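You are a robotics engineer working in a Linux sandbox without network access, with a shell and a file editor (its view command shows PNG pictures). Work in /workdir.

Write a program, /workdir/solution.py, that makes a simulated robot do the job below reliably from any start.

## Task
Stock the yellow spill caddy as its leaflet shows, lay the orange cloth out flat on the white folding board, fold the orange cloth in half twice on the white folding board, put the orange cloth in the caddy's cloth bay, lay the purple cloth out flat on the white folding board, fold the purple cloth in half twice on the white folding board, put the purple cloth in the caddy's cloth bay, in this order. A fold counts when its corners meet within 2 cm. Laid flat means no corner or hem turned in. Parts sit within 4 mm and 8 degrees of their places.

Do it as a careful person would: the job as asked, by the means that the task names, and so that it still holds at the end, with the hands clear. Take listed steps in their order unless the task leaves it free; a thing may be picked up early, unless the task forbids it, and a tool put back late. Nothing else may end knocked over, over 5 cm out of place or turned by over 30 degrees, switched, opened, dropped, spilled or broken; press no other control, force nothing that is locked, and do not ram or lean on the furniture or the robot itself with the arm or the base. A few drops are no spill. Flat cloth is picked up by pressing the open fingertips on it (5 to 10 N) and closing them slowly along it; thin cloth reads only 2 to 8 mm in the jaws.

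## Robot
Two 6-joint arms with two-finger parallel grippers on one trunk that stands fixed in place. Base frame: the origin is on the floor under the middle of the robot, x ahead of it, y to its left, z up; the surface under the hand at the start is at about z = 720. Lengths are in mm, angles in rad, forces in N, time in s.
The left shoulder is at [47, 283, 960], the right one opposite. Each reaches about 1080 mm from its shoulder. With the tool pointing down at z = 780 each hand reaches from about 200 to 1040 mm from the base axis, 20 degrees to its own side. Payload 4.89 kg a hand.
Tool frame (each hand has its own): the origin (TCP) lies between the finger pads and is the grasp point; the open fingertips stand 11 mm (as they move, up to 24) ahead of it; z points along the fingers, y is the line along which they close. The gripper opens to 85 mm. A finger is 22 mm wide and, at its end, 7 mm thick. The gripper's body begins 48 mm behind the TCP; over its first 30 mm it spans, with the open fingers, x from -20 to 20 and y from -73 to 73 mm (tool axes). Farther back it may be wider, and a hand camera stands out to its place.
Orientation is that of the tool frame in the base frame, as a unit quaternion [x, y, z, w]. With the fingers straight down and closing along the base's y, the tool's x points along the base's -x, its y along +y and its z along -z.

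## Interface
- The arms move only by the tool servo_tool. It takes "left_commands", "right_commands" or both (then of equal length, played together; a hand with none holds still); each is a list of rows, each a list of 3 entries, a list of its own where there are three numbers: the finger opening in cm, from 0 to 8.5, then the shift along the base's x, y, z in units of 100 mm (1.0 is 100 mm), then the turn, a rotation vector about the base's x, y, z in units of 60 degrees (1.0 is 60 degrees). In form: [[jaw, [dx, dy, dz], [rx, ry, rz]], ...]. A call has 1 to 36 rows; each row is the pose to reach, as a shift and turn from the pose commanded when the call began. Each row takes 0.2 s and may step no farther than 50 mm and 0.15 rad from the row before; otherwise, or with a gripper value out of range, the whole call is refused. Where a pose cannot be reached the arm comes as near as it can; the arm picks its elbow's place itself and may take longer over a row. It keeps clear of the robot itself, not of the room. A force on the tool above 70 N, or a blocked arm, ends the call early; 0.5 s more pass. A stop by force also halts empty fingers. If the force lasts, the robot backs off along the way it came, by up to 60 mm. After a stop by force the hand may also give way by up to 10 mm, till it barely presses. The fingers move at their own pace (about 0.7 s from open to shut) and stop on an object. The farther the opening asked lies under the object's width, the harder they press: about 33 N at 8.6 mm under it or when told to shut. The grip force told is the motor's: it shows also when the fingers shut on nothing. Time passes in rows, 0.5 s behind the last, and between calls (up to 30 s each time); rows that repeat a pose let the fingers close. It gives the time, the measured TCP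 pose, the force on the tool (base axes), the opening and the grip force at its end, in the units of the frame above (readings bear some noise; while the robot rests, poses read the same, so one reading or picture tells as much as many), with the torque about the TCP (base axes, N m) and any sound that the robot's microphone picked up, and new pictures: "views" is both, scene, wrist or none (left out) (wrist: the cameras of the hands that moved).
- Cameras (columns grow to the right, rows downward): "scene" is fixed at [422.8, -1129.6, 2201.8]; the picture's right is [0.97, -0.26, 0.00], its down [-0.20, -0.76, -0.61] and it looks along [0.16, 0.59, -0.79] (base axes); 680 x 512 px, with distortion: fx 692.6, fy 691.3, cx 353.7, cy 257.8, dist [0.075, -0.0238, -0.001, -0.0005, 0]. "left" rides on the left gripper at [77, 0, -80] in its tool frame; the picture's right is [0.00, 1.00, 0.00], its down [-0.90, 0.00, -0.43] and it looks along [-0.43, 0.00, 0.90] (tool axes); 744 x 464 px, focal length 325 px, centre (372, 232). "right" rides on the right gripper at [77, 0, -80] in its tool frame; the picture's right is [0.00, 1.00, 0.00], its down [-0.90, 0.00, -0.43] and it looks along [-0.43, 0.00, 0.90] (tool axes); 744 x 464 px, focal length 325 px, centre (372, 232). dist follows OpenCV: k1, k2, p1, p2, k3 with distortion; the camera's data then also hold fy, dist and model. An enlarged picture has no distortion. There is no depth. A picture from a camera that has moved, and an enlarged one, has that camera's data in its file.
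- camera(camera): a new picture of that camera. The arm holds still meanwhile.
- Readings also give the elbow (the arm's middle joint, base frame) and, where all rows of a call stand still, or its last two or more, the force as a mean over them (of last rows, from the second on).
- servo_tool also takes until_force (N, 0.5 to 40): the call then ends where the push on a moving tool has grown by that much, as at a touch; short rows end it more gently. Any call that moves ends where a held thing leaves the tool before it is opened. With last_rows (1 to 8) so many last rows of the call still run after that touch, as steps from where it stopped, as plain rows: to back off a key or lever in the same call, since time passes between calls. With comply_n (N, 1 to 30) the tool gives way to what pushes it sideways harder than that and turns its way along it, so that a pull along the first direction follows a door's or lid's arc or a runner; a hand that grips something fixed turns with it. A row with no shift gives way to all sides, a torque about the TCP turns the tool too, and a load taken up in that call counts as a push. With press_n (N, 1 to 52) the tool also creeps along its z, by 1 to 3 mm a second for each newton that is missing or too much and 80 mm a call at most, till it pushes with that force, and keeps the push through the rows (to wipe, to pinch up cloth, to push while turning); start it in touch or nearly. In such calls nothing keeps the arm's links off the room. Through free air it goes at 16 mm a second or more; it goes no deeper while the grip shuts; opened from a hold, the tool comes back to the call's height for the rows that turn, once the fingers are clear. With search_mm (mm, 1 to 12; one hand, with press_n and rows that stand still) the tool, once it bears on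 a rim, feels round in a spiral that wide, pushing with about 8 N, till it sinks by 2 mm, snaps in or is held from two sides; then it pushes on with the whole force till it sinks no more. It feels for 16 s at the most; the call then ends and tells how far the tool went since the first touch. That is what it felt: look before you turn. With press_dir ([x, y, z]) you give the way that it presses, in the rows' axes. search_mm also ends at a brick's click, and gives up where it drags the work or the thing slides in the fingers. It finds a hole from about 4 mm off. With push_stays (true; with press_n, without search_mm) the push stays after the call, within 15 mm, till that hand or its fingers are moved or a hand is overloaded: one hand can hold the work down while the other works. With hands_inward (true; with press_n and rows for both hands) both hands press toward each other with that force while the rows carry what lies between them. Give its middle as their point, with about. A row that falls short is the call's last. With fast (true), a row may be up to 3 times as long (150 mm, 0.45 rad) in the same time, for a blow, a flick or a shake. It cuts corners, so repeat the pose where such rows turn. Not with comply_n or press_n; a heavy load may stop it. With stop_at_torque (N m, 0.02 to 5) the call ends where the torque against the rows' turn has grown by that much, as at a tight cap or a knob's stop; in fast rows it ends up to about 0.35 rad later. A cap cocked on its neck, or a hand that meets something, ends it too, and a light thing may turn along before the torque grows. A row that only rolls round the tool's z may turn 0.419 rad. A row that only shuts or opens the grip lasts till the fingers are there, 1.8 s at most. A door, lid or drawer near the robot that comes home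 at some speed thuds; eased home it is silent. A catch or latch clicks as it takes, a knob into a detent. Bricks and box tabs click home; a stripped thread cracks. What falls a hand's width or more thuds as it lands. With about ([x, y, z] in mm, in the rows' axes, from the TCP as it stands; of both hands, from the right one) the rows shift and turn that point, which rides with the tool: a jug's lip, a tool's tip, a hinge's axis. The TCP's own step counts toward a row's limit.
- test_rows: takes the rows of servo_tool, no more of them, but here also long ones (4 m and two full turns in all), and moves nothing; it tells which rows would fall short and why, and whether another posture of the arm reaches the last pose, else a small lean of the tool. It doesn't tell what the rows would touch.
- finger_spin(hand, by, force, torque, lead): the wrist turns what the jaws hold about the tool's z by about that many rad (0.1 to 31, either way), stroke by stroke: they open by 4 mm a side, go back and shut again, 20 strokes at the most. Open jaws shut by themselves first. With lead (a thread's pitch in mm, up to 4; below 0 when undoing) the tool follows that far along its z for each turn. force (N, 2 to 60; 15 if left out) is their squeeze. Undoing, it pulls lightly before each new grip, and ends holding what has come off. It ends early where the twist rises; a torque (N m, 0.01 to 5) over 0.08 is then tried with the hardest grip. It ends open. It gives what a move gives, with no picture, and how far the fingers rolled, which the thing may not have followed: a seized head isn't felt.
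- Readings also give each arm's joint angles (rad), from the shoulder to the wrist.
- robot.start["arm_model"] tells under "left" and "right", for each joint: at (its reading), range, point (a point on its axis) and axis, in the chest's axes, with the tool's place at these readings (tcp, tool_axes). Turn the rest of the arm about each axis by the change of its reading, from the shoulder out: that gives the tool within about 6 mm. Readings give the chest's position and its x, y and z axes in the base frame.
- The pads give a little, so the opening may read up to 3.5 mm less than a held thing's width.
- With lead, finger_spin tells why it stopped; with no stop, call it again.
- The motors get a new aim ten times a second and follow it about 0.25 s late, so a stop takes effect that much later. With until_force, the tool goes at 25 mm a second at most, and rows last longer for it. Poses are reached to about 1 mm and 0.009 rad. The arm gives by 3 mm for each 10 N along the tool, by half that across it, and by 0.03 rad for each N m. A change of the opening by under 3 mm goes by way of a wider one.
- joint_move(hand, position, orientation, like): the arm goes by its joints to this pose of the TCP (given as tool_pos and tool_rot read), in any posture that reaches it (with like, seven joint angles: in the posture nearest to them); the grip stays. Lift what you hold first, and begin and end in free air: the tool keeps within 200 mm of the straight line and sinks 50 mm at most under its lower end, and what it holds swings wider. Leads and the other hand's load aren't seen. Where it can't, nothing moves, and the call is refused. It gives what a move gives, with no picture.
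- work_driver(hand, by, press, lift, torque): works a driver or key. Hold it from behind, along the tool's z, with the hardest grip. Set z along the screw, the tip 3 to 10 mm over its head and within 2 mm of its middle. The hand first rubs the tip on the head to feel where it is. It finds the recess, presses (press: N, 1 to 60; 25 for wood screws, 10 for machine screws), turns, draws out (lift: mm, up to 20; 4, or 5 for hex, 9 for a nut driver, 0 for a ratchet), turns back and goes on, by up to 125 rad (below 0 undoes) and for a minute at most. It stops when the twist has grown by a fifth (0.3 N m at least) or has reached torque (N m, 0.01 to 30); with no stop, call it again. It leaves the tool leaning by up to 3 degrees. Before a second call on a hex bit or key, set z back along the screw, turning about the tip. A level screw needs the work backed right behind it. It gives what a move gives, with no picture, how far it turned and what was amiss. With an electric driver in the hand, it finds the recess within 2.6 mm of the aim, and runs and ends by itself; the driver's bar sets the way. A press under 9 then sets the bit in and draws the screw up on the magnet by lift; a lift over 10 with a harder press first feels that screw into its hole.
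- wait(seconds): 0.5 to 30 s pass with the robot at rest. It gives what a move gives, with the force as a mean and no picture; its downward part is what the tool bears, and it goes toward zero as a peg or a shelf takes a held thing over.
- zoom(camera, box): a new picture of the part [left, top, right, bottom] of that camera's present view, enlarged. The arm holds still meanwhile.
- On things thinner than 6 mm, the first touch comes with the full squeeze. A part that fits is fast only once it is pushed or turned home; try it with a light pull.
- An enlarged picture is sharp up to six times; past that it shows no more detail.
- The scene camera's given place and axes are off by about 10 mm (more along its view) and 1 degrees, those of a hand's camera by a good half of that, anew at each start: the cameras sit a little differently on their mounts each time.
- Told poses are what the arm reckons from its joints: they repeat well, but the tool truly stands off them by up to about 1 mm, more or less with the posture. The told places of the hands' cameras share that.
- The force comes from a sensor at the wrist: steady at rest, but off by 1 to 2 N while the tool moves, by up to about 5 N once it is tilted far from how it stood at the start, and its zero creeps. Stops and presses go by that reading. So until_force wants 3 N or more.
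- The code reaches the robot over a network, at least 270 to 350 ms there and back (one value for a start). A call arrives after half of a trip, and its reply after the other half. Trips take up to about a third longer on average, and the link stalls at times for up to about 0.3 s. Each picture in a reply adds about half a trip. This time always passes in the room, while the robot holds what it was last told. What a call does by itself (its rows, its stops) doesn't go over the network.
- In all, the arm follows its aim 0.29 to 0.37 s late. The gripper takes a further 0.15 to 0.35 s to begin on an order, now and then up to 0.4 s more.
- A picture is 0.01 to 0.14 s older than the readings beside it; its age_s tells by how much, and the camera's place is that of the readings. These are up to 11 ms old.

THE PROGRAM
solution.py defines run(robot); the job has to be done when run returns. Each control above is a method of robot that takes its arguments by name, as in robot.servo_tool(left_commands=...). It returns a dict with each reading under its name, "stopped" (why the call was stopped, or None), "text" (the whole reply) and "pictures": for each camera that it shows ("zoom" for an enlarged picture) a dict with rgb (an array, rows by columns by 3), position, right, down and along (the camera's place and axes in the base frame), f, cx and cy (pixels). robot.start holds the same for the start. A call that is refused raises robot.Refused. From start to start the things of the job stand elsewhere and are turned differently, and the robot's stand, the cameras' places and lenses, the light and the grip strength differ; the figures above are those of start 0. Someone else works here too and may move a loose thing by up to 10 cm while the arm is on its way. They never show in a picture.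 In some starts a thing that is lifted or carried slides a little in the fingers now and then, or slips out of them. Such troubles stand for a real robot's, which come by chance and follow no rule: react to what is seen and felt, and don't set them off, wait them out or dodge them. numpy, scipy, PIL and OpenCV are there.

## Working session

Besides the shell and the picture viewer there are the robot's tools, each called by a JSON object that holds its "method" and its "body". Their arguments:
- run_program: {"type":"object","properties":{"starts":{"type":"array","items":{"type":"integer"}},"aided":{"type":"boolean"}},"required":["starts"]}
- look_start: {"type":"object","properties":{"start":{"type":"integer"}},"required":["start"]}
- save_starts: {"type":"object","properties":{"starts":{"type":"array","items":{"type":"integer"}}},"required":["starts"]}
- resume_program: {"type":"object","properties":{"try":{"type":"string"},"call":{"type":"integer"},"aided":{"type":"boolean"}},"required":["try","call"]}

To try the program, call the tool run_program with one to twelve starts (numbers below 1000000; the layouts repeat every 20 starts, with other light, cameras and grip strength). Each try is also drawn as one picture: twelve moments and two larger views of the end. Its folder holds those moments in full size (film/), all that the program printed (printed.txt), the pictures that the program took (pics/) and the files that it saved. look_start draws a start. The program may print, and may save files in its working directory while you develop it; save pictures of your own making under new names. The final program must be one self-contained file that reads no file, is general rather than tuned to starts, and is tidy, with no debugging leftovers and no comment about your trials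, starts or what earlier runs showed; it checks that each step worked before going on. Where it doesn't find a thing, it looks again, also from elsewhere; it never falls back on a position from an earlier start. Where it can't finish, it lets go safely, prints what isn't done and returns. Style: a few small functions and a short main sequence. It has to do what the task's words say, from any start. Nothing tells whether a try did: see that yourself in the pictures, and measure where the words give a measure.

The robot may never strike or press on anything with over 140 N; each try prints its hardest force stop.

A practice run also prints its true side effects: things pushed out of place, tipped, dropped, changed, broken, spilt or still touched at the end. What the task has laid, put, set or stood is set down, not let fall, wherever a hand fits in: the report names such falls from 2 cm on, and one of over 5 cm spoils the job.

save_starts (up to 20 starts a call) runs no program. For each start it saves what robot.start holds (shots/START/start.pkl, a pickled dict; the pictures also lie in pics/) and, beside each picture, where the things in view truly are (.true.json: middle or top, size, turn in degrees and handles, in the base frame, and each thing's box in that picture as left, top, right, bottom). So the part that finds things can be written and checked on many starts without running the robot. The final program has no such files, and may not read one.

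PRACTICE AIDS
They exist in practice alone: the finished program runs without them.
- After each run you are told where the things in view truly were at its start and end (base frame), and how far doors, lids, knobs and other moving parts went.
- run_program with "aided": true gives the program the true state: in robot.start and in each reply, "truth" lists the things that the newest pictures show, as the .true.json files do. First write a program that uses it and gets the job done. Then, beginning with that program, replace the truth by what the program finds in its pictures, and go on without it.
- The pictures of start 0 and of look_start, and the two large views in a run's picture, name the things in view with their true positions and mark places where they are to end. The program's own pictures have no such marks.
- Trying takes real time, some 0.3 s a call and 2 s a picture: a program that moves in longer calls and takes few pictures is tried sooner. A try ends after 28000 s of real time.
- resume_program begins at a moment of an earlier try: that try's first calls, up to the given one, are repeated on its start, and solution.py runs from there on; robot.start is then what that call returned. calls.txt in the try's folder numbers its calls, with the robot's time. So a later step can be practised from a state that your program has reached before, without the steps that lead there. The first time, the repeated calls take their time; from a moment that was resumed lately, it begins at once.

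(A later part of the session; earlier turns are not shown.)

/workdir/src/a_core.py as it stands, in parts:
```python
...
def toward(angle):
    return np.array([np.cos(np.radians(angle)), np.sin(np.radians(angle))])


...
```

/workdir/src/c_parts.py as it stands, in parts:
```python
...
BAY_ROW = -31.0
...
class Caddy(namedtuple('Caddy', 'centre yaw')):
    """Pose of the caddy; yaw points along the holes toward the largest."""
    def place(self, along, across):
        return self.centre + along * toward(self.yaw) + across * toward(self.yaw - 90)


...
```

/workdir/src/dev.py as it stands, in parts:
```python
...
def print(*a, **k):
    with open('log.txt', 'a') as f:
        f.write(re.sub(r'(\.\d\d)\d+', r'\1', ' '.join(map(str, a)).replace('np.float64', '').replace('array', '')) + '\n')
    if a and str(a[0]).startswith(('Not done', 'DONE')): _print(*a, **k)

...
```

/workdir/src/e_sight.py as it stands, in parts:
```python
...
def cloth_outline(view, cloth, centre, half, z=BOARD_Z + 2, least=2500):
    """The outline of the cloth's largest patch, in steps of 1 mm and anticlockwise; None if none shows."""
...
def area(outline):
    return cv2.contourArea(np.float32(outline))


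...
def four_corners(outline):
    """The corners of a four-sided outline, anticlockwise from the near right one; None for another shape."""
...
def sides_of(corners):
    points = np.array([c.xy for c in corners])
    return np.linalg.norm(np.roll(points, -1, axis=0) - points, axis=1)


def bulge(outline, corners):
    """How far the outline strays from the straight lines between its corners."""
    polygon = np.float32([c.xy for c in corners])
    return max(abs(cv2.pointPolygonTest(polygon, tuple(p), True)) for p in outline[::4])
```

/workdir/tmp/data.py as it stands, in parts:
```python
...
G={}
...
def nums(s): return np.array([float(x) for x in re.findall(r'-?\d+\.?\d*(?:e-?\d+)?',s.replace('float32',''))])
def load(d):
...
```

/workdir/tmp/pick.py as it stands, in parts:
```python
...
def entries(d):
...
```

View /workdir/tmp/m.png

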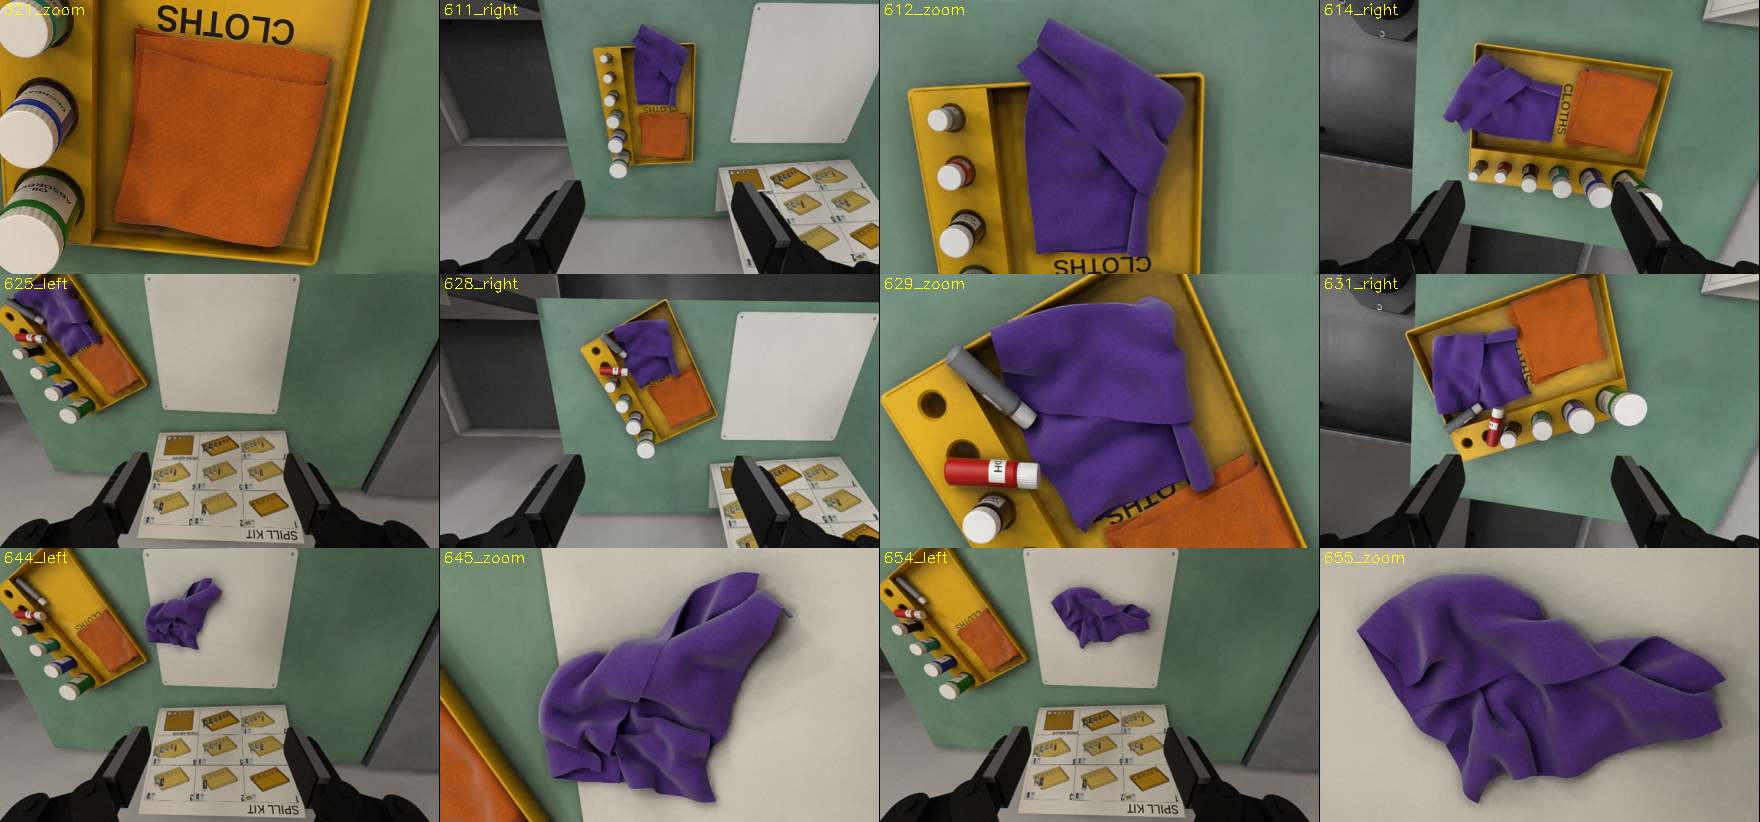

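```bash
cd /workdir && cat > tmp/inbay.py <<'E'
import sys,glob,re; sys.path.insert(0,'tmp')
from data import *
from pick import entries
globals().update({k:v for k,v in G.items() if k!='print'})
for d in sorted(glob.glob(f'runs/{sys.argv[1]}_*')):
    D=load(d); E=entries(d); v=nums([l for l in E[0]['L'] if l.startswith('CADDY')][0]); caddy=Caddy(v[:2],v[2])
    for e,en in zip(D,E):
        if en['m']!='CARRY': continue
        o=cloth_outline(e['view'],e['cloth'],caddy.place(0,BAY_ROW),260); off=o-caddy.place(0,BAY_ROW); a,b=off@toward(caddy.yaw),off@toward(caddy.yaw-90)
        cs=four_corners(o); B=e['true']
        print(d[-2:],e['cloth'].name[0],'along %d %d across %d %d'%(a.min(),a.max(),b.min(),b.max()),sides_of(cs).round(),'bulge %.0f area %.2f'%(bulge(o,cs),area(o)/140**2),[round(c.angle) for c in cs],round(np.linalg.norm(B[:,None]-B[None],axis=2).max()))
E
python3 tmp/inbay.py 074
cat > tmp/reg.py <<'E'
import sys,glob,re,numpy as np
sys.path.insert(0,'tmp')
from pick import entries
R=[]
for d in sorted(glob.glob(f'runs/{sys.argv[1]}_start*')):
    E=entries(d)
    for a,b in zip(E,E[1:]):
        if b['m']=='FOLDED':
            A,B=a['true'],b['true']; seg=a['L'][a['line']:b['line']]
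            mv=np.array([float(x) for x in [l for l in seg if 'lying moved' in l][-1].split('[')[1].strip(' ]').split()]).reshape(2,2)
            o=np.argsort(A[:,0]); top,low=o[:2],o[2:]
            if a['o']<0.7: R.append((mv[:,0].mean(),(B[low]-A[low]).mean(0)[0],*(B[top].mean(0)-B[low].mean(0))[:2],mv[0,0]-mv[1,0],mv[:,1].mean(),a['purple']))
R=np.array(sorted(R)); print(R.round(1))
corr=np.minimum(0.4*R[:,0]-6,0); raw=R[:,2]-corr
p=np.polyfit(R[:,0],raw,1); print(p,np.std(raw-np.polyval(p,R[:,0])))
p=np.polyfit(R[:,5],R[:,3],1); print('y',p,np.std(R[:,3]),np.std(R[:,3]-np.polyval(p,R[:,5])))
E
python3 tmp/reg.py 074
```

```text
69 o along 10 171 across -85 67 [142. 140. 155. 106.] bulge 27 area 0.96 [87, 83, 89, 119] 116
69 o along 9 164 across -74 69 [143. 125. 146. 125.] bulge 18 area 0.97 [84, 87, 122, 77] 97
70 o along 6 158 across -76 68 [142. 135. 146. 141.] bulge 5 area 1.00 [86, 78, 94, 96] 19
70 p along -210 -8 across -76 64 [197. 105. 145. 133.] bulge 23 area 1.05 [92, 88, 78, 95] 160
71 o along 4 152 across -78 68 [149. 136. 145. 141.] bulge 8 area 1.00 [80, 75, 90, 99] 16
71 p along -165 -4 across -84 81 [142. 134. 110. 167.] bulge 31 area 1.02 [83, 94, 86, 36] 184
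72 o along 7 164 across -76 73 [148. 137. 153. 137.] bulge 6 area 1.04 [80, 76, 98, 101] 20
72 o along 11 177 across -75 76 [154. 127. 151. 142.] bulge 8 area 1.12 [87, 105, 120, 90] 156
73 o along 6 153 across -78 71 [143. 140. 142. 140.] bulge 6 area 1.03 [87, 80, 95, 108] 14
73 p along -150 -1 across -76 73 [140. 149. 142. 140.] bulge 9 area 1.01 [86, 90, 84, 91] 20
74 o along 7 157 across -77 70 [147. 138. 142. 140.] bulge 6 area 1.01 [80, 78, 97, 103] 17
74 p along -160 -2 across -86 79 [138. 138. 130. 171.] bulge 17 area 1.05 [78, 82, 90, 76] 194
75 o along 7 152 across -71 75 [141. 138. 145. 133.] bulge 4 area 1.00 [90, 100, 95, 95] 9
75 p along -142 0 across -73 73 [133. 145. 141. 136.] bulge 9 area 0.97 [81, 86, 86, 103] 13
76 o along 4 153 across -81 68 [140. 133. 144. 136.] bulge 7 area 1.01 [85, 93, 100, 100] 15
76 p along -160 -2 across -89 76 [142. 135. 116. 162.] bulge 18 area 0.97 [82, 91, 89, 71] 161
77 o along 15 180 across -90 71 [147. 162. 148. 113.] bulge 17 area 1.10 [92, 97, 123, 106] 114
78 o along 10 156 across -75 70 [145. 138. 144. 138.] bulge 6 area 0.99 [81, 77, 95, 96] 17
78 p along -153 -2 across -75 73 [144. 134. 148. 136.] bulge 7 area 0.99 [88, 79, 99, 93] 16
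79 o along 7 155 across -76 74 [146. 140. 145. 140.] bulge 7 area 1.03 [84, 77, 91, 109] 17
79 p along -150 -4 across -73 75 [136. 136. 142. 135.] bulge 6 area 0.98 [84, 89, 103, 94] 14
80 o along 5 161 across -82 67 [138. 141. 156. 119.] bulge 18 area 0.97 [93, 82, 81, 88] 132
80 p along -196 -11 across -74 66 [187.  93. 155.  95.] bulge 31 area 0.95 [119, 84, 90, 101] 158
[[ -4.7  -3.5   4.    3.5  -2.6   3.8   0. ]
 [ -4.1  -1.   -0.5   9.   -3.    2.2   1. ]
 [ -3.6   0.5  -1.   -7.   -1.1   1.2   0. ]
 [ -3.6  -2.    1.5   5.    9.7  -0.4   1. ]
 [ -3.    2.5  -4.    6.5  -6.1   0.8   1. ]
 [ -3.   -9.5  -2.    1.   -1.    3.2   0. ]
 [ -2.   -1.    5.    3.5   2.6   5.4   1. ]
 [ -1.1 -11.    6.5   6.5   5.    4.    1. ]
 [ -1.1  -5.5   7.5   4.   14.6  -0.3   0. ]
 [ -0.7   6.5  -4.5  -3.5 -22.2  -0.7   0. ]
 [ -0.5  13.5   3.   -0.5  14.8  -4.    1. ]
 [ -0.1  -7.    8.5  -1.5  -2.2   4.2   0. ]
 [ -0.   12.5 -12.   -3.5 -15.9   2.8   0. ]
 [  0.2  11.   -5.   -1.5 -11.8   1.3   0. ]
 [  0.7 -14.5   9.    7.5  11.4   2.6   1. ]
 [  1.2  15.    1.5  -2.  -26.4   1.4   0. ]
 [  1.3 -16.   -2.5   1.5  15.1  -5.6   1. ]
 [  1.3  10.   -5.5   1.  -12.8   3.2   0. ]
 [  1.4  13.5  -5.   -0.5 -16.3   4.3   0. ]
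 [  1.9  12.   -8.   -2.5 -15.4   2.2   0. ]
 [  2.5   8.5  -1.   -2.   -9.8   6.1   0. ]
 [  2.6  13.5  -6.    3.5 -16.7   2.4   1. ]
 [  4.2  19.5  -5.    4.  -13.3   8.6   0. ]
 [  4.8  18.   -4.   -2.5 -18.5   3.8   0. ]]
[-1.13209589  5.01820283] 5.089051716363875
y [0.10337096 1.00304269] 3.9921254955502365 3.980419072515135
```

```bash
cd /workdir && ls && wc -l src/*.py && cat src/g_fold.py
```

```text
__pycache__
build.sh
last.sh
lastlog.sh
lg.sh
lib0.py
lib1.py
mont.py
mounts.py
off.py
old
pics
res.sh
runs
short.sh
shots
smoke.py
solution.py
src
start0
tmp
  260 src/a_core.py
   67 src/b_calib.py
  208 src/c_parts.py
  287 src/d_stock.py
   36 src/dev.py
  118 src/e_sight.py
  320 src/f_cloth.py
  250 src/g_fold.py
 1546 total


# ---------------------------------------------------------------- folding

OVERHANG = 17.0
INSET = 19.0
# A stage of the folding, its length counted from the edge that is bitten; the presses are those of slide, about its middle.
Stage = namedtuple('Stage', 'length width thickness splay presses')
FLAT = Stage(278, 278, 2, 0, {'left': (-39, 95, -90, 0), 'right': (-39, -95, 90, 0)})
STRIP = Stage(278, 140, 4, 14, {'left': (81, 0, -180, 15), 'right': (-79, 0, 0, 15)})
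SQUARE = Stage(140, 140, 7, None, {'right': (0, 0, -45, 0)})


def rectangle(outline, stage):
    """The corners, anticlockwise from the right end of the edge to be bitten, if the outline fits the stage; else None."""
    corners = four_corners(outline)
    if corners is None:
        return None
    crosswise = int(stage is STRIP and sides_of(corners)[0] < sides_of(corners)[1])
    corners = corners[crosswise:] + corners[:crosswise]
    short = [stage.length, stage.width] * 2 - sides_of(corners)
    print('   rectangle?', sides_of(corners), round(bulge(outline, corners), 1), round(area(outline) / stage.length / stage.width, 3))
    fits = short.min() > -20 and short.max() < 32 and bulge(outline, corners) < 27
    return np.array([c.xy for c in corners]) if fits else None


def facing_of(corners):
    return wrap(heading(corners[3] - corners[0]) - 90)


def skew_of(corners):
    """How much longer the diagonal to the far left corner is than the other one."""
    return np.linalg.norm(corners[2] - corners[0]) - np.linalg.norm(corners[3] - corners[1])


def square_up(arms, corners):
    """Stretches the flat cloth along its shorter diagonal."""
    skew, place = skew_of(corners), (*corners.mean(axis=0), facing_of(corners))
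    print('   SQUARE', round(skew, 1))
    presses = {h: (-75 * SIDE[h] * np.sign(skew), 100 * SIDE[h], -90 * SIDE[h], 0) for h in HANDS}
    slide(arms, presses, FLAT.thickness, (*place, 1), (*place, 1 + (0.7 * abs(skew) + 3) / 250))


def slide_to(arms, corners, stage, goal):
    """Slides the cloth till the middle of the edge to be bitten is at the goal and faces the robot."""
    facing = facing_of(corners)
    middle = corners[[0, 3]].mean(axis=0) + stage.length / 2 * toward(facing)
    slide(arms, stage.presses, stage.thickness, (*middle, facing, 1), (*(goal + [stage.length / 2, 0]), 0, 1))


def bite_pose(xy, z, pitch, hand, splay, jaw=0, facing=0):
    """The goal that puts the lower pad's tip there, the fingers pointing along facing and down by pitch."""
    side = 1 if splay is None else SIDE[hand]
    rot = Rot.from_euler('yz', [pitch - 90, facing], degrees=True) * ori(-90 * side, splay or 0)
    return at(xy, z) + rot.apply([0, side * jaw / 2, -tip_length(jaw) - (splay or 0) / 6]), rot, jaw


def bite_places(corners, stage):
    """The y at which each hand bites: beside the corners, or in the middle of the finished square."""
    if stage is SQUARE:
        return {'right': corners[:, 1].mean()}
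    return {'left': corners[3, 1] - INSET, 'right': corners[0, 1] + INSET}


def along_edge(arms, places, stage, *way, **options):
    """Moves the hands at their places by the table's edge, through (out from it, over it, pitch, opening)."""
    arms.go({h: [bite_pose([TABLE_EDGE - out, y], TABLE_Z + z, pitch, h, stage.splay, jaw) for out, z, pitch, jaw in way]
             for h, y in places.items()}, **options)


def edge_seen(arms, cloth, places, stage):
    """The x of the cloth's near edge at these places, seen so far aslant that an overhang counts in full even if it droops."""
    along_edge(arms, places, stage, (75, 85, 60, 50), hold=1)
    reached = []
    for hand, y in places.items():
        outline = cloth_outline(arms.look(hand), cloth, [TABLE_EDGE, y], 70, TABLE_Z + stage.thickness, 400)
        if outline is None or np.abs(outline[:, 1] - y).min() > 1:
            raise Failed(f'the {cloth.name} is not where it should be')
        reached.append(outline[np.abs(outline[:, 1] - y) < 4, 0].min())
    return np.array(reached)


def bring_to_edge(arms, cloth, corners, stage, board):
    """Slides the cloth till the edge to be bitten hangs just over the table's edge; gives its corners there."""
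    goal = np.array([TABLE_EDGE - OVERHANG, board[1]])
    for tolerance in (4, 4, 5, 7):
        slide_to(arms, corners, stage, goal)
        corners = rectangle(find_cloth(arms, cloth, goal + [stage.length / 2, 0])[1], stage)
        verdict('edge')
        if corners is None:
            raise Failed(f'the {cloth.name} has lost its shape')
        if stage is SQUARE:
            make_way(arms, 'right')
        corners[[3, 0], 0] = edge_seen(arms, cloth, bite_places(corners, stage), stage)
        print('   front', corners.ravel())
        if np.abs(corners[[0, 3], 0] - goal[0]).max() < tolerance and abs(corners[[0, 3], 1].mean() - goal[1]) < 30:
            return corners
        along_edge(arms, bite_places(corners, stage), stage, (20, 150, 80, 72))
    raise Failed(f"the {cloth.name} could not be slid to the table's edge")


def bite(arms, places, stage):
    """Scoops up the overhanging edge and shuts on it, clean and flat."""
    along_edge(arms, places, stage, (75, 85, 60, 50), (55, 20, 32, 50), (35, -30, 22, 50), (2.5, -30, 22, 50), hold=1)
    along_edge(arms, places, stage, (2.5, -8, 22, 50), (3.5, -2, 22, 50),
               *((2.5, 4, 22, jaw) for jaw in (50, 42, 34, 26, 18, 10, 0)), step=6, hold=2)
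    squeeze(arms, places)
    show(arms, '   bitten')
    if not all(0.8 < arms.width(h) < 4 + stage.thickness / 2 for h in places):
        [peek(arms, 'bad bite', h) for h in places]
        along_edge(arms, places, stage, (2.5, -2, 22, 20), (45, -5, 25, 20), (45, 120, 70, 20), step=20)
        raise Failed('the edge of the cloth was missed or crumpled')


def fold(arms, cloth, corners, stage):
    """Bites the overhanging edge beside its corners and lays it on the opposite one; lays it back if a hand loses it."""
    places, near, lying = bite_places(corners, stage), corners[[3, 0], 0], corners[[2, 1]]
    span, top = places['left'] - places['right'], BOARD_Z + stage.thickness
    # The cloth that stands in the jaws reaches beyond them once it is let go, and the peak of the swing sets the crease.
    flaps = TABLE_EDGE - near + 4
    peaks = (lying[:, 0] - near) / 2 - flaps + DEBUG.get('peak', 13)
    arc = ((243, 8, 30), (225, 25, 35), (188, 76, 55), (112, peaks, 82), (56, 100, 94), (18, 50, 100))

    def landings_on(targets):
        return np.c_[targets[:, 0] - flaps, targets[:, 1].mean() + [span / 2, -span / 2]]

    def swing(way, step):
        arms.go({h: [bite_pose(landings[i] - [back, 0], top + np.resize(z, 2)[i], pitch, h, stage.splay) for back, z, pitch in way]
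                 for i, h in enumerate(HANDS)}, step=step, hold=1)
        show(arms, '   swung')

    landings = landings_on(lying)
    bite(arms, places, stage)
    print('   PEAK', peaks, 'flaps', flaps)
    try:
        swing(arc[1:], 22)
        check_hold(arms, HANDS)
        seen = np.array([corner_near(arms.look(h), cloth, Corner(xy, -135 * SIDE[h], 90, 0), 35, top).xy for h, xy in zip(HANDS, lying)])
        # In the second fold the inner layer reaches farther than the outer one, and both the more the less the swing has drawn them taut.
        landings = landings_on(seen) + ([0, DEBUG.get('side', 3.5)] if stage is FLAT else [min(0.4 * (seen - lying)[:, 0].mean() - 6, 0), 0])
        print('   lying moved', (seen - lying).ravel())
        swing([(3, 28, 102), (0, 10, 102)], 14)
        show(arms, '   landed')
        peek(arms, 'landed')
    except Failed:
        short = np.mean([xy[0] - tip_of(arms, h)[0] for h, xy in zip(HANDS, landings)])
        if short > 6:
            swing([station for station in arc[::-1] if station[0] >= min(short, arc[0][0])], 22)
            arms.go({h: [(None, None, 20), (arms.pos[h] + [-40, 0, 0], None, None), (arms.pos[h] + [-50, 0, 40], None, None)] for h in HANDS}, step=10)
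            raise
    arms.go({h: (None, None, 24) for h in HANDS}, hold=3)
    arms.go({h: [tip_pose(xy + [ahead, 0], top + stage.thickness + up, ori(-90 * SIDE[h], stage.splay), 24)
                 for ahead, up in ((8, 4), (36, 4), (40, 70))] for h, xy in zip(HANDS, landings)}, step=14)
    print('   FOLDED')


# ---------------------------------------------------------------- stowing

def in_bay(outline, caddy):
    offset = outline - caddy.place(0, BAY_ROW)
    return (np.abs(np.c_[offset @ toward(caddy.yaw), offset @ toward(caddy.yaw - 90)]) < BAY_HALF + 6).all()


def put_in_bay(arms, corners, caddy, end):
    """Bites the folded cloth at its open side, and trails it over the wall into the near (-1) or far (1) end of the bay."""
    def carry(*way, **options):
        arms.go({'right': [bite_pose(caddy.place(end * out, BAY_ROW), z, pitch, 'right', None, 0, caddy.yaw) for out, z, pitch in way]}, **options)

    y = corners[:, 1].mean()
    bite(arms, {'right': y}, SQUARE)
    print('   CARRY')
    arms.go({'right': [bite_pose([TABLE_EDGE + x, y], z + DEBUG.get('over', 0) * (x > 80), pitch, 'right', None) for x, z, pitch in ((4, 750, 35), (45, 820, 55), (85, 878, 65))]}, step=25)
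    slant = 65 if end < 0 else 42
    carry((60, 878 + DEBUG.get('over', 0), slant), (215, 878, slant), step=30, hold=2)
    peek(arms, 'over', 'right')
    check_hold(arms, ['right'])
    pitch = 90 - 12 * end
    carry((208, 848, slant), (135, 836, (pitch + slant) / 2), step=15)
    peek(arms, 'wall', 'right')
    carry((66, 780, pitch), step=15)
    peek(arms, 'down', 'right')
    carry((31, BAY_Z + 14, pitch), step=15, hold=1)
    show(arms, '   in bay'); peek(arms, 'in', 'right')
    arms.go({'right': (None, None, 24)}, hold=3)
    arms.go({'right': (arms.pos['right'] + at(-12 * end * toward(caddy.yaw), 12), None, None)}, step=8)
    rise(arms, ['right'])


def retrieve(arms, outline, caddy, board):
    """Pinches up a cloth that has fallen in or against the caddy, where the hand has room, and trails it over the board."""
    scene, options = Scene(caddy, {tube: caddy.place(tube.hole, HOLE_ROW) for tube in TUBES}), []
    for point, share, yaw in product(outline[::40], (0.3, 0.6, 0.9), (0, -45, 45)):
        xy = point + share * (middle_of(outline) - point)
        rot, floor = upright_enough('right', xy, yaw), float(ground(xy, scene, 0))
        if rot is not None:
            cramped = max(0, -clearance(*tip_pose(xy, floor + 2, rot, 70), scene)) + floor - TABLE_Z
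            options.append((cramped - min(30, cv2.pointPolygonTest(np.float32(outline), tuple(xy), True)) / 3, xy, rot, floor, yaw))
    if not options:
        raise Failed('the cloth is out of reach')
    _, xy, rot, floor, yaw = min(options, key=lambda option: option[0])
    print('   RETRIEVE', xy, floor, yaw, _)
    make_way(arms, 'right')
    arms.go({'right': tip_pose(xy, SAFE_Z, rot, 50)})
    pinch(arms, {'right': (xy, rot, (0, 0))}, 50, floor + 7, 8)
    trail(Hold(arms, ['right'], yaw), board)


def stow_cloth(arms, cloth, board, caddy, end):
    """Looks at the cloth again and again, each time making the next move that it is ready for."""
    near, history, stage, stretches, troubles = DEBUG.get("near", [800, 320]), [], DEBUG.get("stage"), 0, 0
    for _ in range(60):
        if arms.reply['time'] > DEBUG.get('cap', 1e9): raise Failed('time cap')
        try:
            view, outline = find_cloth(arms, cloth, near)
            near = board
            verdict('seen %d' % (stage.thickness if stage else 0))
            if (ground(outline, Scene(caddy, {}), 10) > TABLE_Z).any():
                caddy = locate_caddy(arms)
                if stage is SQUARE and rectangle(outline, SQUARE) is not None and in_bay(outline, caddy):
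                    return
                stage = None
                retrieve(arms, outline, caddy, board)
            elif stage in (STRIP, SQUARE) and (corners := rectangle(outline, SQUARE)) is not None:
                corners, stage = np.roll(corners, -1 if stage is STRIP and DEBUG.get('side_bite', 1) else 0, axis=0), SQUARE
                corners, caddy = bring_to_edge(arms, cloth, corners, SQUARE, board), locate_caddy(arms)
                put_in_bay(arms, corners, caddy, end)
                near = caddy.place(80 * end, BAY_ROW)
            elif stage in (FLAT, STRIP) and (corners := rectangle(outline, STRIP)) is not None:
                stage = STRIP
                fold(arms, cloth, bring_to_edge(arms, cloth, corners, STRIP, board), STRIP)
            elif lies_flat(outline) and (corners := rectangle(outline, FLAT)) is not None:
                if not on_board(outline, board):
                    print('   CENTRE')
                    slide_to(arms, corners, FLAT, board - [FLAT.length / 2, 0])
                elif abs(skew_of(corners)) > 4 + stretches:
                    stretches += 1.5
                    square_up(arms, corners)
                else:
                    stage = FLAT
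                    fold(arms, cloth, bring_to_edge(arms, cloth, corners, FLAT, board), FLAT)
            else:
                stage = None
                open_out(arms, cloth, view, outline, board, history)
        except Failed as trouble:
            print('TROUBLE', cloth.name, trouble, arms.reply['time'])
            let_go(arms, board)
            troubles += 1
            if troubles > 10:
                raise
    raise Failed(f'the {cloth.name} is not folded in the bay')
```

```bash
cd /workdir && cat src/a_core.py && cat src/dev.py && cat tmp/full.py && cat build.sh
```

```text
"""Stock the spill caddy, then flatten, fold and stow the orange and the purple cloth.

Lengths are in mm and angles in degrees, in the robot's base frame.
"""
from collections import namedtuple
from contextlib import suppress
from itertools import combinations, permutations, product, takewhile

import cv2
import numpy as np
from scipy.ndimage import gaussian_filter1d, minimum_filter1d
from scipy.optimize import least_squares
from scipy.spatial.transform import Rotation as Rot

HANDS = ('left', 'right')
SIDE = {'left': 1, 'right': -1}
SHOULDER = {hand: np.array([60.0, 420 * SIDE[hand], 960]) for hand in HANDS}
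TABLE_Z = 720.0
TABLE_EDGE = 580.0
BOARD_Z = 723.0
BOARD_SIZE = 360.0
DOT_RADIUS = 237.5
SAFE_Z = 875.0
UP = np.array([0.0, 0.0, 1.0])
CAMERA_AT = np.array([77.0, 0.0, -80.0])
CAMERA_ALONG = np.array([-0.43, 0.0, 0.903])


class Failed(Exception):
    """A step did not do what it should."""


# ---------------------------------------------------------------- geometry

def unit(v):
    return np.asarray(v, float) / np.linalg.norm(v)


def heading(v):
    return np.degrees(np.arctan2(v[1], v[0]))


def toward(angle):
    return np.array([np.cos(np.radians(angle)), np.sin(np.radians(angle))])


def wrap(angle, period=360):
    return (angle + period / 2) % period - period / 2


def ramp(value, zero, one):
    return np.clip((value - zero) / (one - zero), 0, 1)


def at(xy, z):
    return np.array([xy[0], xy[1], z], float)


def spin(angle):
    return Rot.from_euler('z', angle, degrees=True)


def ori(yaw=0.0, lean=0.0):
    """Fingers down, the camera behind them as seen along yaw, the tips leaning ahead by lean."""
    return spin(yaw) * Rot.from_euler('y', 180 - lean, degrees=True)


def tip_length(jaw):
    """How far the fingertips stand ahead of the TCP at this opening."""
    return float(np.interp(jaw, [10, 25, 40, 60, 72, 85], [24, 23.7, 22.3, 18.5, 15.2, 10.7]))


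def posture(hand, pos, rot):
    """How far the arm is stretched at this pose, and how far its last joint is rolled."""
    axis = rot.apply(UP)
    wrist = np.asarray(pos) - 242 * axis - SHOULDER[hand]
    offset = np.degrees(np.arcsin(min(1, 134 / np.linalg.norm(wrist[:2]))))
    out = at(toward(heading(wrist) + SIDE[hand] * offset), 0)
    link = unit(np.cross(axis, np.cross(UP, out)))
    end = wrist - 100 * link
    return np.hypot(end @ out, end[2]), heading(-rot.inv().apply(link))


def in_reach(hand, pos, rot):
    stretch, roll = posture(hand, pos, rot)
    return stretch < 803 and abs(roll) < 171


def drawn_in(hand, pos, rot):
    """This position, or the nearest one toward the shoulder that does not overstretch the arm."""
    inward = at(unit(SHOULDER[hand][:2] - pos[:2]), 0)
    return next(p for p in pos + np.arange(0, 600, 3)[:, None] * inward if posture(hand, p, rot)[0] < 806)


def turn_of(hand, pos, rot):
    """The tool's swing from straight down and its yaw, counted so that it never passes the wrist's stop."""
    swing = Rot.align_vectors([rot.apply(UP)], [-UP])[0]
    pan = heading(pos - SHOULDER[hand]) + 10 * SIDE[hand]
    yaw = pan + wrap(heading((swing.inv() * rot).apply([-1, 0, 0])) - pan)
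    return np.r_[swing.as_rotvec(degrees=True)[:2], yaw]


# ---------------------------------------------------------------- pictures

class View:
    """A hand camera's picture, with its mount error and colour cast taken out."""

    def __init__(self, picture, mount=np.zeros(6), gain=np.ones(3)):
        told = np.array([picture['right'], picture['down'], picture['along']], float).T
        self.picture = picture
        self.centre = np.asarray(picture['position']) + told @ mount[:3]
        self.axes = told @ Rot.from_rotvec(mount[3:], degrees=True).as_matrix()
        self.lens = np.array([[picture['f'], 0, picture['cx'] - 0.5],
                              [0, picture['f'], picture['cy'] - 0.5], [0, 0, 1]])
        self.gain = gain

    def pixel(self, points):
        p = (np.asarray(points, float) - self.centre) @ self.axes @ self.lens.T
        return p[..., :2] / np.maximum(p[..., 2:], 1e-6)

    def point(self, pixels, z):
        """Where the rays through these pixels meet the level z."""
        pixels = np.asarray(pixels, float)
        rays = np.insert(pixels, 2, 1, axis=-1) @ np.linalg.inv(self.lens).T @ self.axes.T
        return self.centre + rays * (z - self.centre[2]) / rays[..., 2:]

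    def shows(self, pixels):
        """Which pixels of a whole picture are inside it and clear of the open fingers."""
        col, row = np.abs(pixels[..., 0] - 372), pixels[..., 1]
        return (col < 370) & (row > 1) & (row < np.where(col > 75, 265 + np.maximum(col - 190, 0) * 0.5, 430))

    def sample(self, points):
        """Colours (0 to 1, the board near 0.8) at a grid of points; black outside the picture."""
        px = self.pixel(points).astype(np.float32)
        rgb = cv2.remap(self.picture['rgb'].astype(np.float32), px[..., 0], px[..., 1], cv2.INTER_LINEAR)
        return rgb * (self.gain / 255).astype(np.float32)


class Plan:
    """A view redrawn from straight above on the level z; columns run along x, rows along y."""

    def __init__(self, view, centre, half, z, scale=1.0):
        self.scale = scale
        self.origin = np.asarray(centre[:2], float) - half
        steps = np.arange(0, 2 * half, scale)
        x, y = np.meshgrid(self.origin[0] + steps, self.origin[1] + steps)
        self.rgb = view.sample(np.dstack([x, y, np.full_like(x, z)]))

    def xy(self, pixels):
        return self.origin + np.asarray(pixels, float) * self.scale

    def px(self, xy):
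        return (np.asarray(xy, float)[..., :2] - self.origin) / self.scale


def disc(radius):
    size = 2 * int(round(radius)) + 1
    return cv2.getStructuringElement(cv2.MORPH_ELLIPSE, (size, size))


def outlines(mask):
    """Outer contours of a mask, the largest first."""
    found = cv2.findContours(mask.astype(np.uint8), cv2.RETR_EXTERNAL, cv2.CHAIN_APPROX_NONE)[0]
    return [c[:, 0] for c in sorted(found, key=cv2.contourArea, reverse=True)]


# ---------------------------------------------------------------- arms

class Arms:
    """Moves the hands to absolute poses and keeps the newest readings."""

    def __init__(self, robot):
        self.robot = robot
        self.note(robot.start)
        self.jaw = {h: 0.0 if self.read(h, 'finger_force') > 8 else min(85.0, self.width(h)) for h in HANDS}
        self.mount = {h: np.zeros(6) for h in HANDS}
        self.gain = {h: np.ones(3) for h in HANDS}

    def note(self, reply):
        self.reply = reply
        self.pos = {h: self.read(h, 'tool_pos') for h in HANDS}
        self.rot = {h: Rot.from_quat(self.read(h, 'tool_rot')) for h in HANDS}

    def read(self, hand, name):
        return np.array(self.reply[f'{hand}_{name}'], float)

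    def width(self, hand):
        return float(self.read(hand, 'grip_width'))

    def call(self, control, **arguments):
        try:
            return getattr(self.robot, control)(**arguments)
        except self.robot.Refused as refusal:
            raise Failed(f'a call was refused ({refusal})') from refusal

    def play(self, paths, **options):
        """Plays one list of (position, rotation, opening) a hand; tells whether a touch ended it."""
        for first in range(0, len(next(iter(paths.values()))), 36):
            rows = {h: path[first:first + 36] for h, path in paths.items()}
            commands = {f'{h}_commands': [[jaw / 10, ((pos - self.pos[h]) / 100).tolist(),
                                           ((rot * self.rot[h].inv()).as_rotvec(degrees=True) / 60).tolist()]
                                          for pos, rot, jaw in rows[h]] for h in rows}
            self.note(self.call('servo_tool', **commands, **options))
            self.jaw.update({h: rows[h][-1][2] for h in rows})
            if 'out of reach' in self.reply['text']:
                raise Failed('a pose was out of reach')
            if self.reply['stopped']:
                if 'until_force' in options or 'search_mm' in options:
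                    return True
                raise Failed(f"a move was stopped ({self.reply['stopped']})")
        return False

    def go(self, goals, step=40, hold=0, **options):
        """Moves through the goals: one (position, rotation, opening) a hand, or a list; None keeps."""
        goals = {h: g if isinstance(g, list) else [g] for h, g in goals.items()}
        paths = {h: [(self.pos[h], self.rot[h], self.jaw[h])] for h in goals}
        for leg in zip(*goals.values()):
            starts, changes, jaws = {}, {}, {}
            for h, goal in zip(goals, leg):
                pos, rot, jaws[h] = (old if new is None else new for old, new in zip(paths[h][-1], goal))
                starts[h] = np.r_[paths[h][-1][0], turn_of(h, *paths[h][-1][:2])]
                changes[h] = np.r_[pos, turn_of(h, np.asarray(pos), rot)] - starts[h]
            count = 1 + int(max(max(np.linalg.norm(c[:3]) / step, np.linalg.norm(c[3:]) / 7) for c in changes.values()))
            for h in goals:
                for state in starts[h] + np.arange(1, count + 1)[:, None] / count * changes[h]:
                    rot = Rot.from_rotvec([*state[3:5], 0], degrees=True) * ori(state[5])
                    paths[h].append((drawn_in(h, state[:3], rot), rot, jaws[h]))
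        return self.play({h: path[1:] + path[-1:] * hold for h, path in paths.items()}, **options)

    def look(self, hand, box=None):
        if box is None:
            picture = self.call('camera', camera=hand)['pictures'][hand]
        else:
            picture = self.call('zoom', camera=hand, box=[int(b) for b in box])['pictures']['zoom']
        return View(picture, self.mount[hand], self.gain[hand])


def look_at(arms, hand, target, distance, yaw, lean, sight=CAMERA_ALONG):
    """Takes a picture with the target on this line of sight, leaning outward if need be; an empty hand opens for it."""
    hinge = at(toward(heading(target - SHOULDER[hand]) - 90), 0)
    for more in range(0, 40, 4):
        rot = Rot.from_rotvec(more * hinge, degrees=True) * ori(yaw, lean)
        pos = np.asarray(target) - rot.apply(CAMERA_AT + distance * sight)
        if in_reach(hand, pos, rot):
            break
    arms.go({hand: (at(pos, max(pos[2], SAFE_Z)), rot, 85 if arms.jaw[hand] else 0)}, hold=1)
    return arms.look(hand)


def park(arms, *hands):
    """Takes the hands straight up and then out of the way."""
    arms.go({h: [(at(arms.pos[h], max(arms.pos[h][2], SAFE_Z + 20)), None, None),
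                 ([600, 400 * SIDE[h], 980], ori(), 85)] for h in hands})


def make_way(arms, hand):
    """Parks the other hand, unless it is out of this one's way already."""
    other = HANDS[hand == 'left']
    if arms.pos[other][1] * SIDE[other] < 380 or arms.pos[other][0] > 620:
        park(arms, other)
import re


def show(A, tag=''):
    r = A.reply
    print(tag, 't=%.1f' % r['time'], *['%s %s F%s w%.1f g%.0f;' % (h[0], np.int32(np.round(r[h+'_tool_pos'])), np.int32(np.round(r[h+'_force'])), r[h+'_grip_width'], r[h+'_finger_force']) for h in HANDS if r[h+'_grip_width'] < 84], r['stopped'] or '')

np.set_printoptions(precision=1, suppress=True, linewidth=200)
_print = print
def print(*a, **k):
    with open('log.txt', 'a') as f:
        f.write(re.sub(r'(\.\d\d)\d+', r'\1', ' '.join(map(str, a)).replace('np.float64', '').replace('array', '')) + '\n')
    if a and str(a[0]).startswith(('Not done', 'DONE')): _print(*a, **k)

_look = Arms.look
def _peek(self, hand, box=None):
    r = self.robot.camera(camera=hand) if box is None else self.robot.zoom(camera=hand, box=[int(b) for b in box])
    for t in r.get('truth', []):
        if t['name'] == DEBUG.get('cloth'):
            c = np.array(t['own_corners']); DEBUG['true'] = t
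            d = np.linalg.norm(c[:, None] - c[None], axis=2)[np.triu_indices(4, 1)]
            if DEBUG.get('lastc') == c.tolist(): continue
            DEBUG['lastc'] = c.tolist()
            print('      true', c.astype(int).tolist(), 'open', t['lies_open'], 'top', t['top_z'], 'd', d.round().astype(int))
    return View(r['pictures'][hand if box is None else 'zoom'], self.mount[hand], self.gain[hand])
Arms.look = _peek

def verdict(tag):
    t = DEBUG.get('true')
    if t:
        c = np.array(t['own_corners']); d = np.linalg.norm(c[:, None] - c[None], axis=2)[np.triu_indices(4, 1)]
        print('==', tag, t['name'][:6], 'open', t['lies_open'], 'top', t['top_z'], np.sort(d).round().astype(int))

def peek(arms, tag, hand='left'):
    if DEBUG.get('cloth'):
        print('   peek', tag); arms.look(hand)

def run(robot):
    import os
    arms = Arms(robot)
    DEBUG.update(cap=1400)
    try:
        park(arms, *HANDS)
        board = np.mean([calibrate(arms, hand) for hand in HANDS], axis=0)
        print('VARIANT', '00'); print('CAL', board, arms.mount, arms.gain, os.getcwd())
        caddy = stock_caddy(arms)
        print('CADDY', caddy, arms.reply['time'])
        for cloth, end in zip(CLOTHS, (1, -1)):
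            DEBUG['cloth'] = cloth.name; DEBUG.pop('true', None)
            stow_cloth(arms, cloth, board, caddy, end)
            print('DONE', cloth.name, arms.reply['time'])
    except Failed as trouble:
        print('Not done:', trouble)
    park(arms, *HANDS)
#!/bin/bash
# build.sh: sources + dev helpers + the run() given on stdin
cd /workdir; cat src/[a-y]_*.py src/dev.py - > solution.py; python3 -m py_compile solution.py
```

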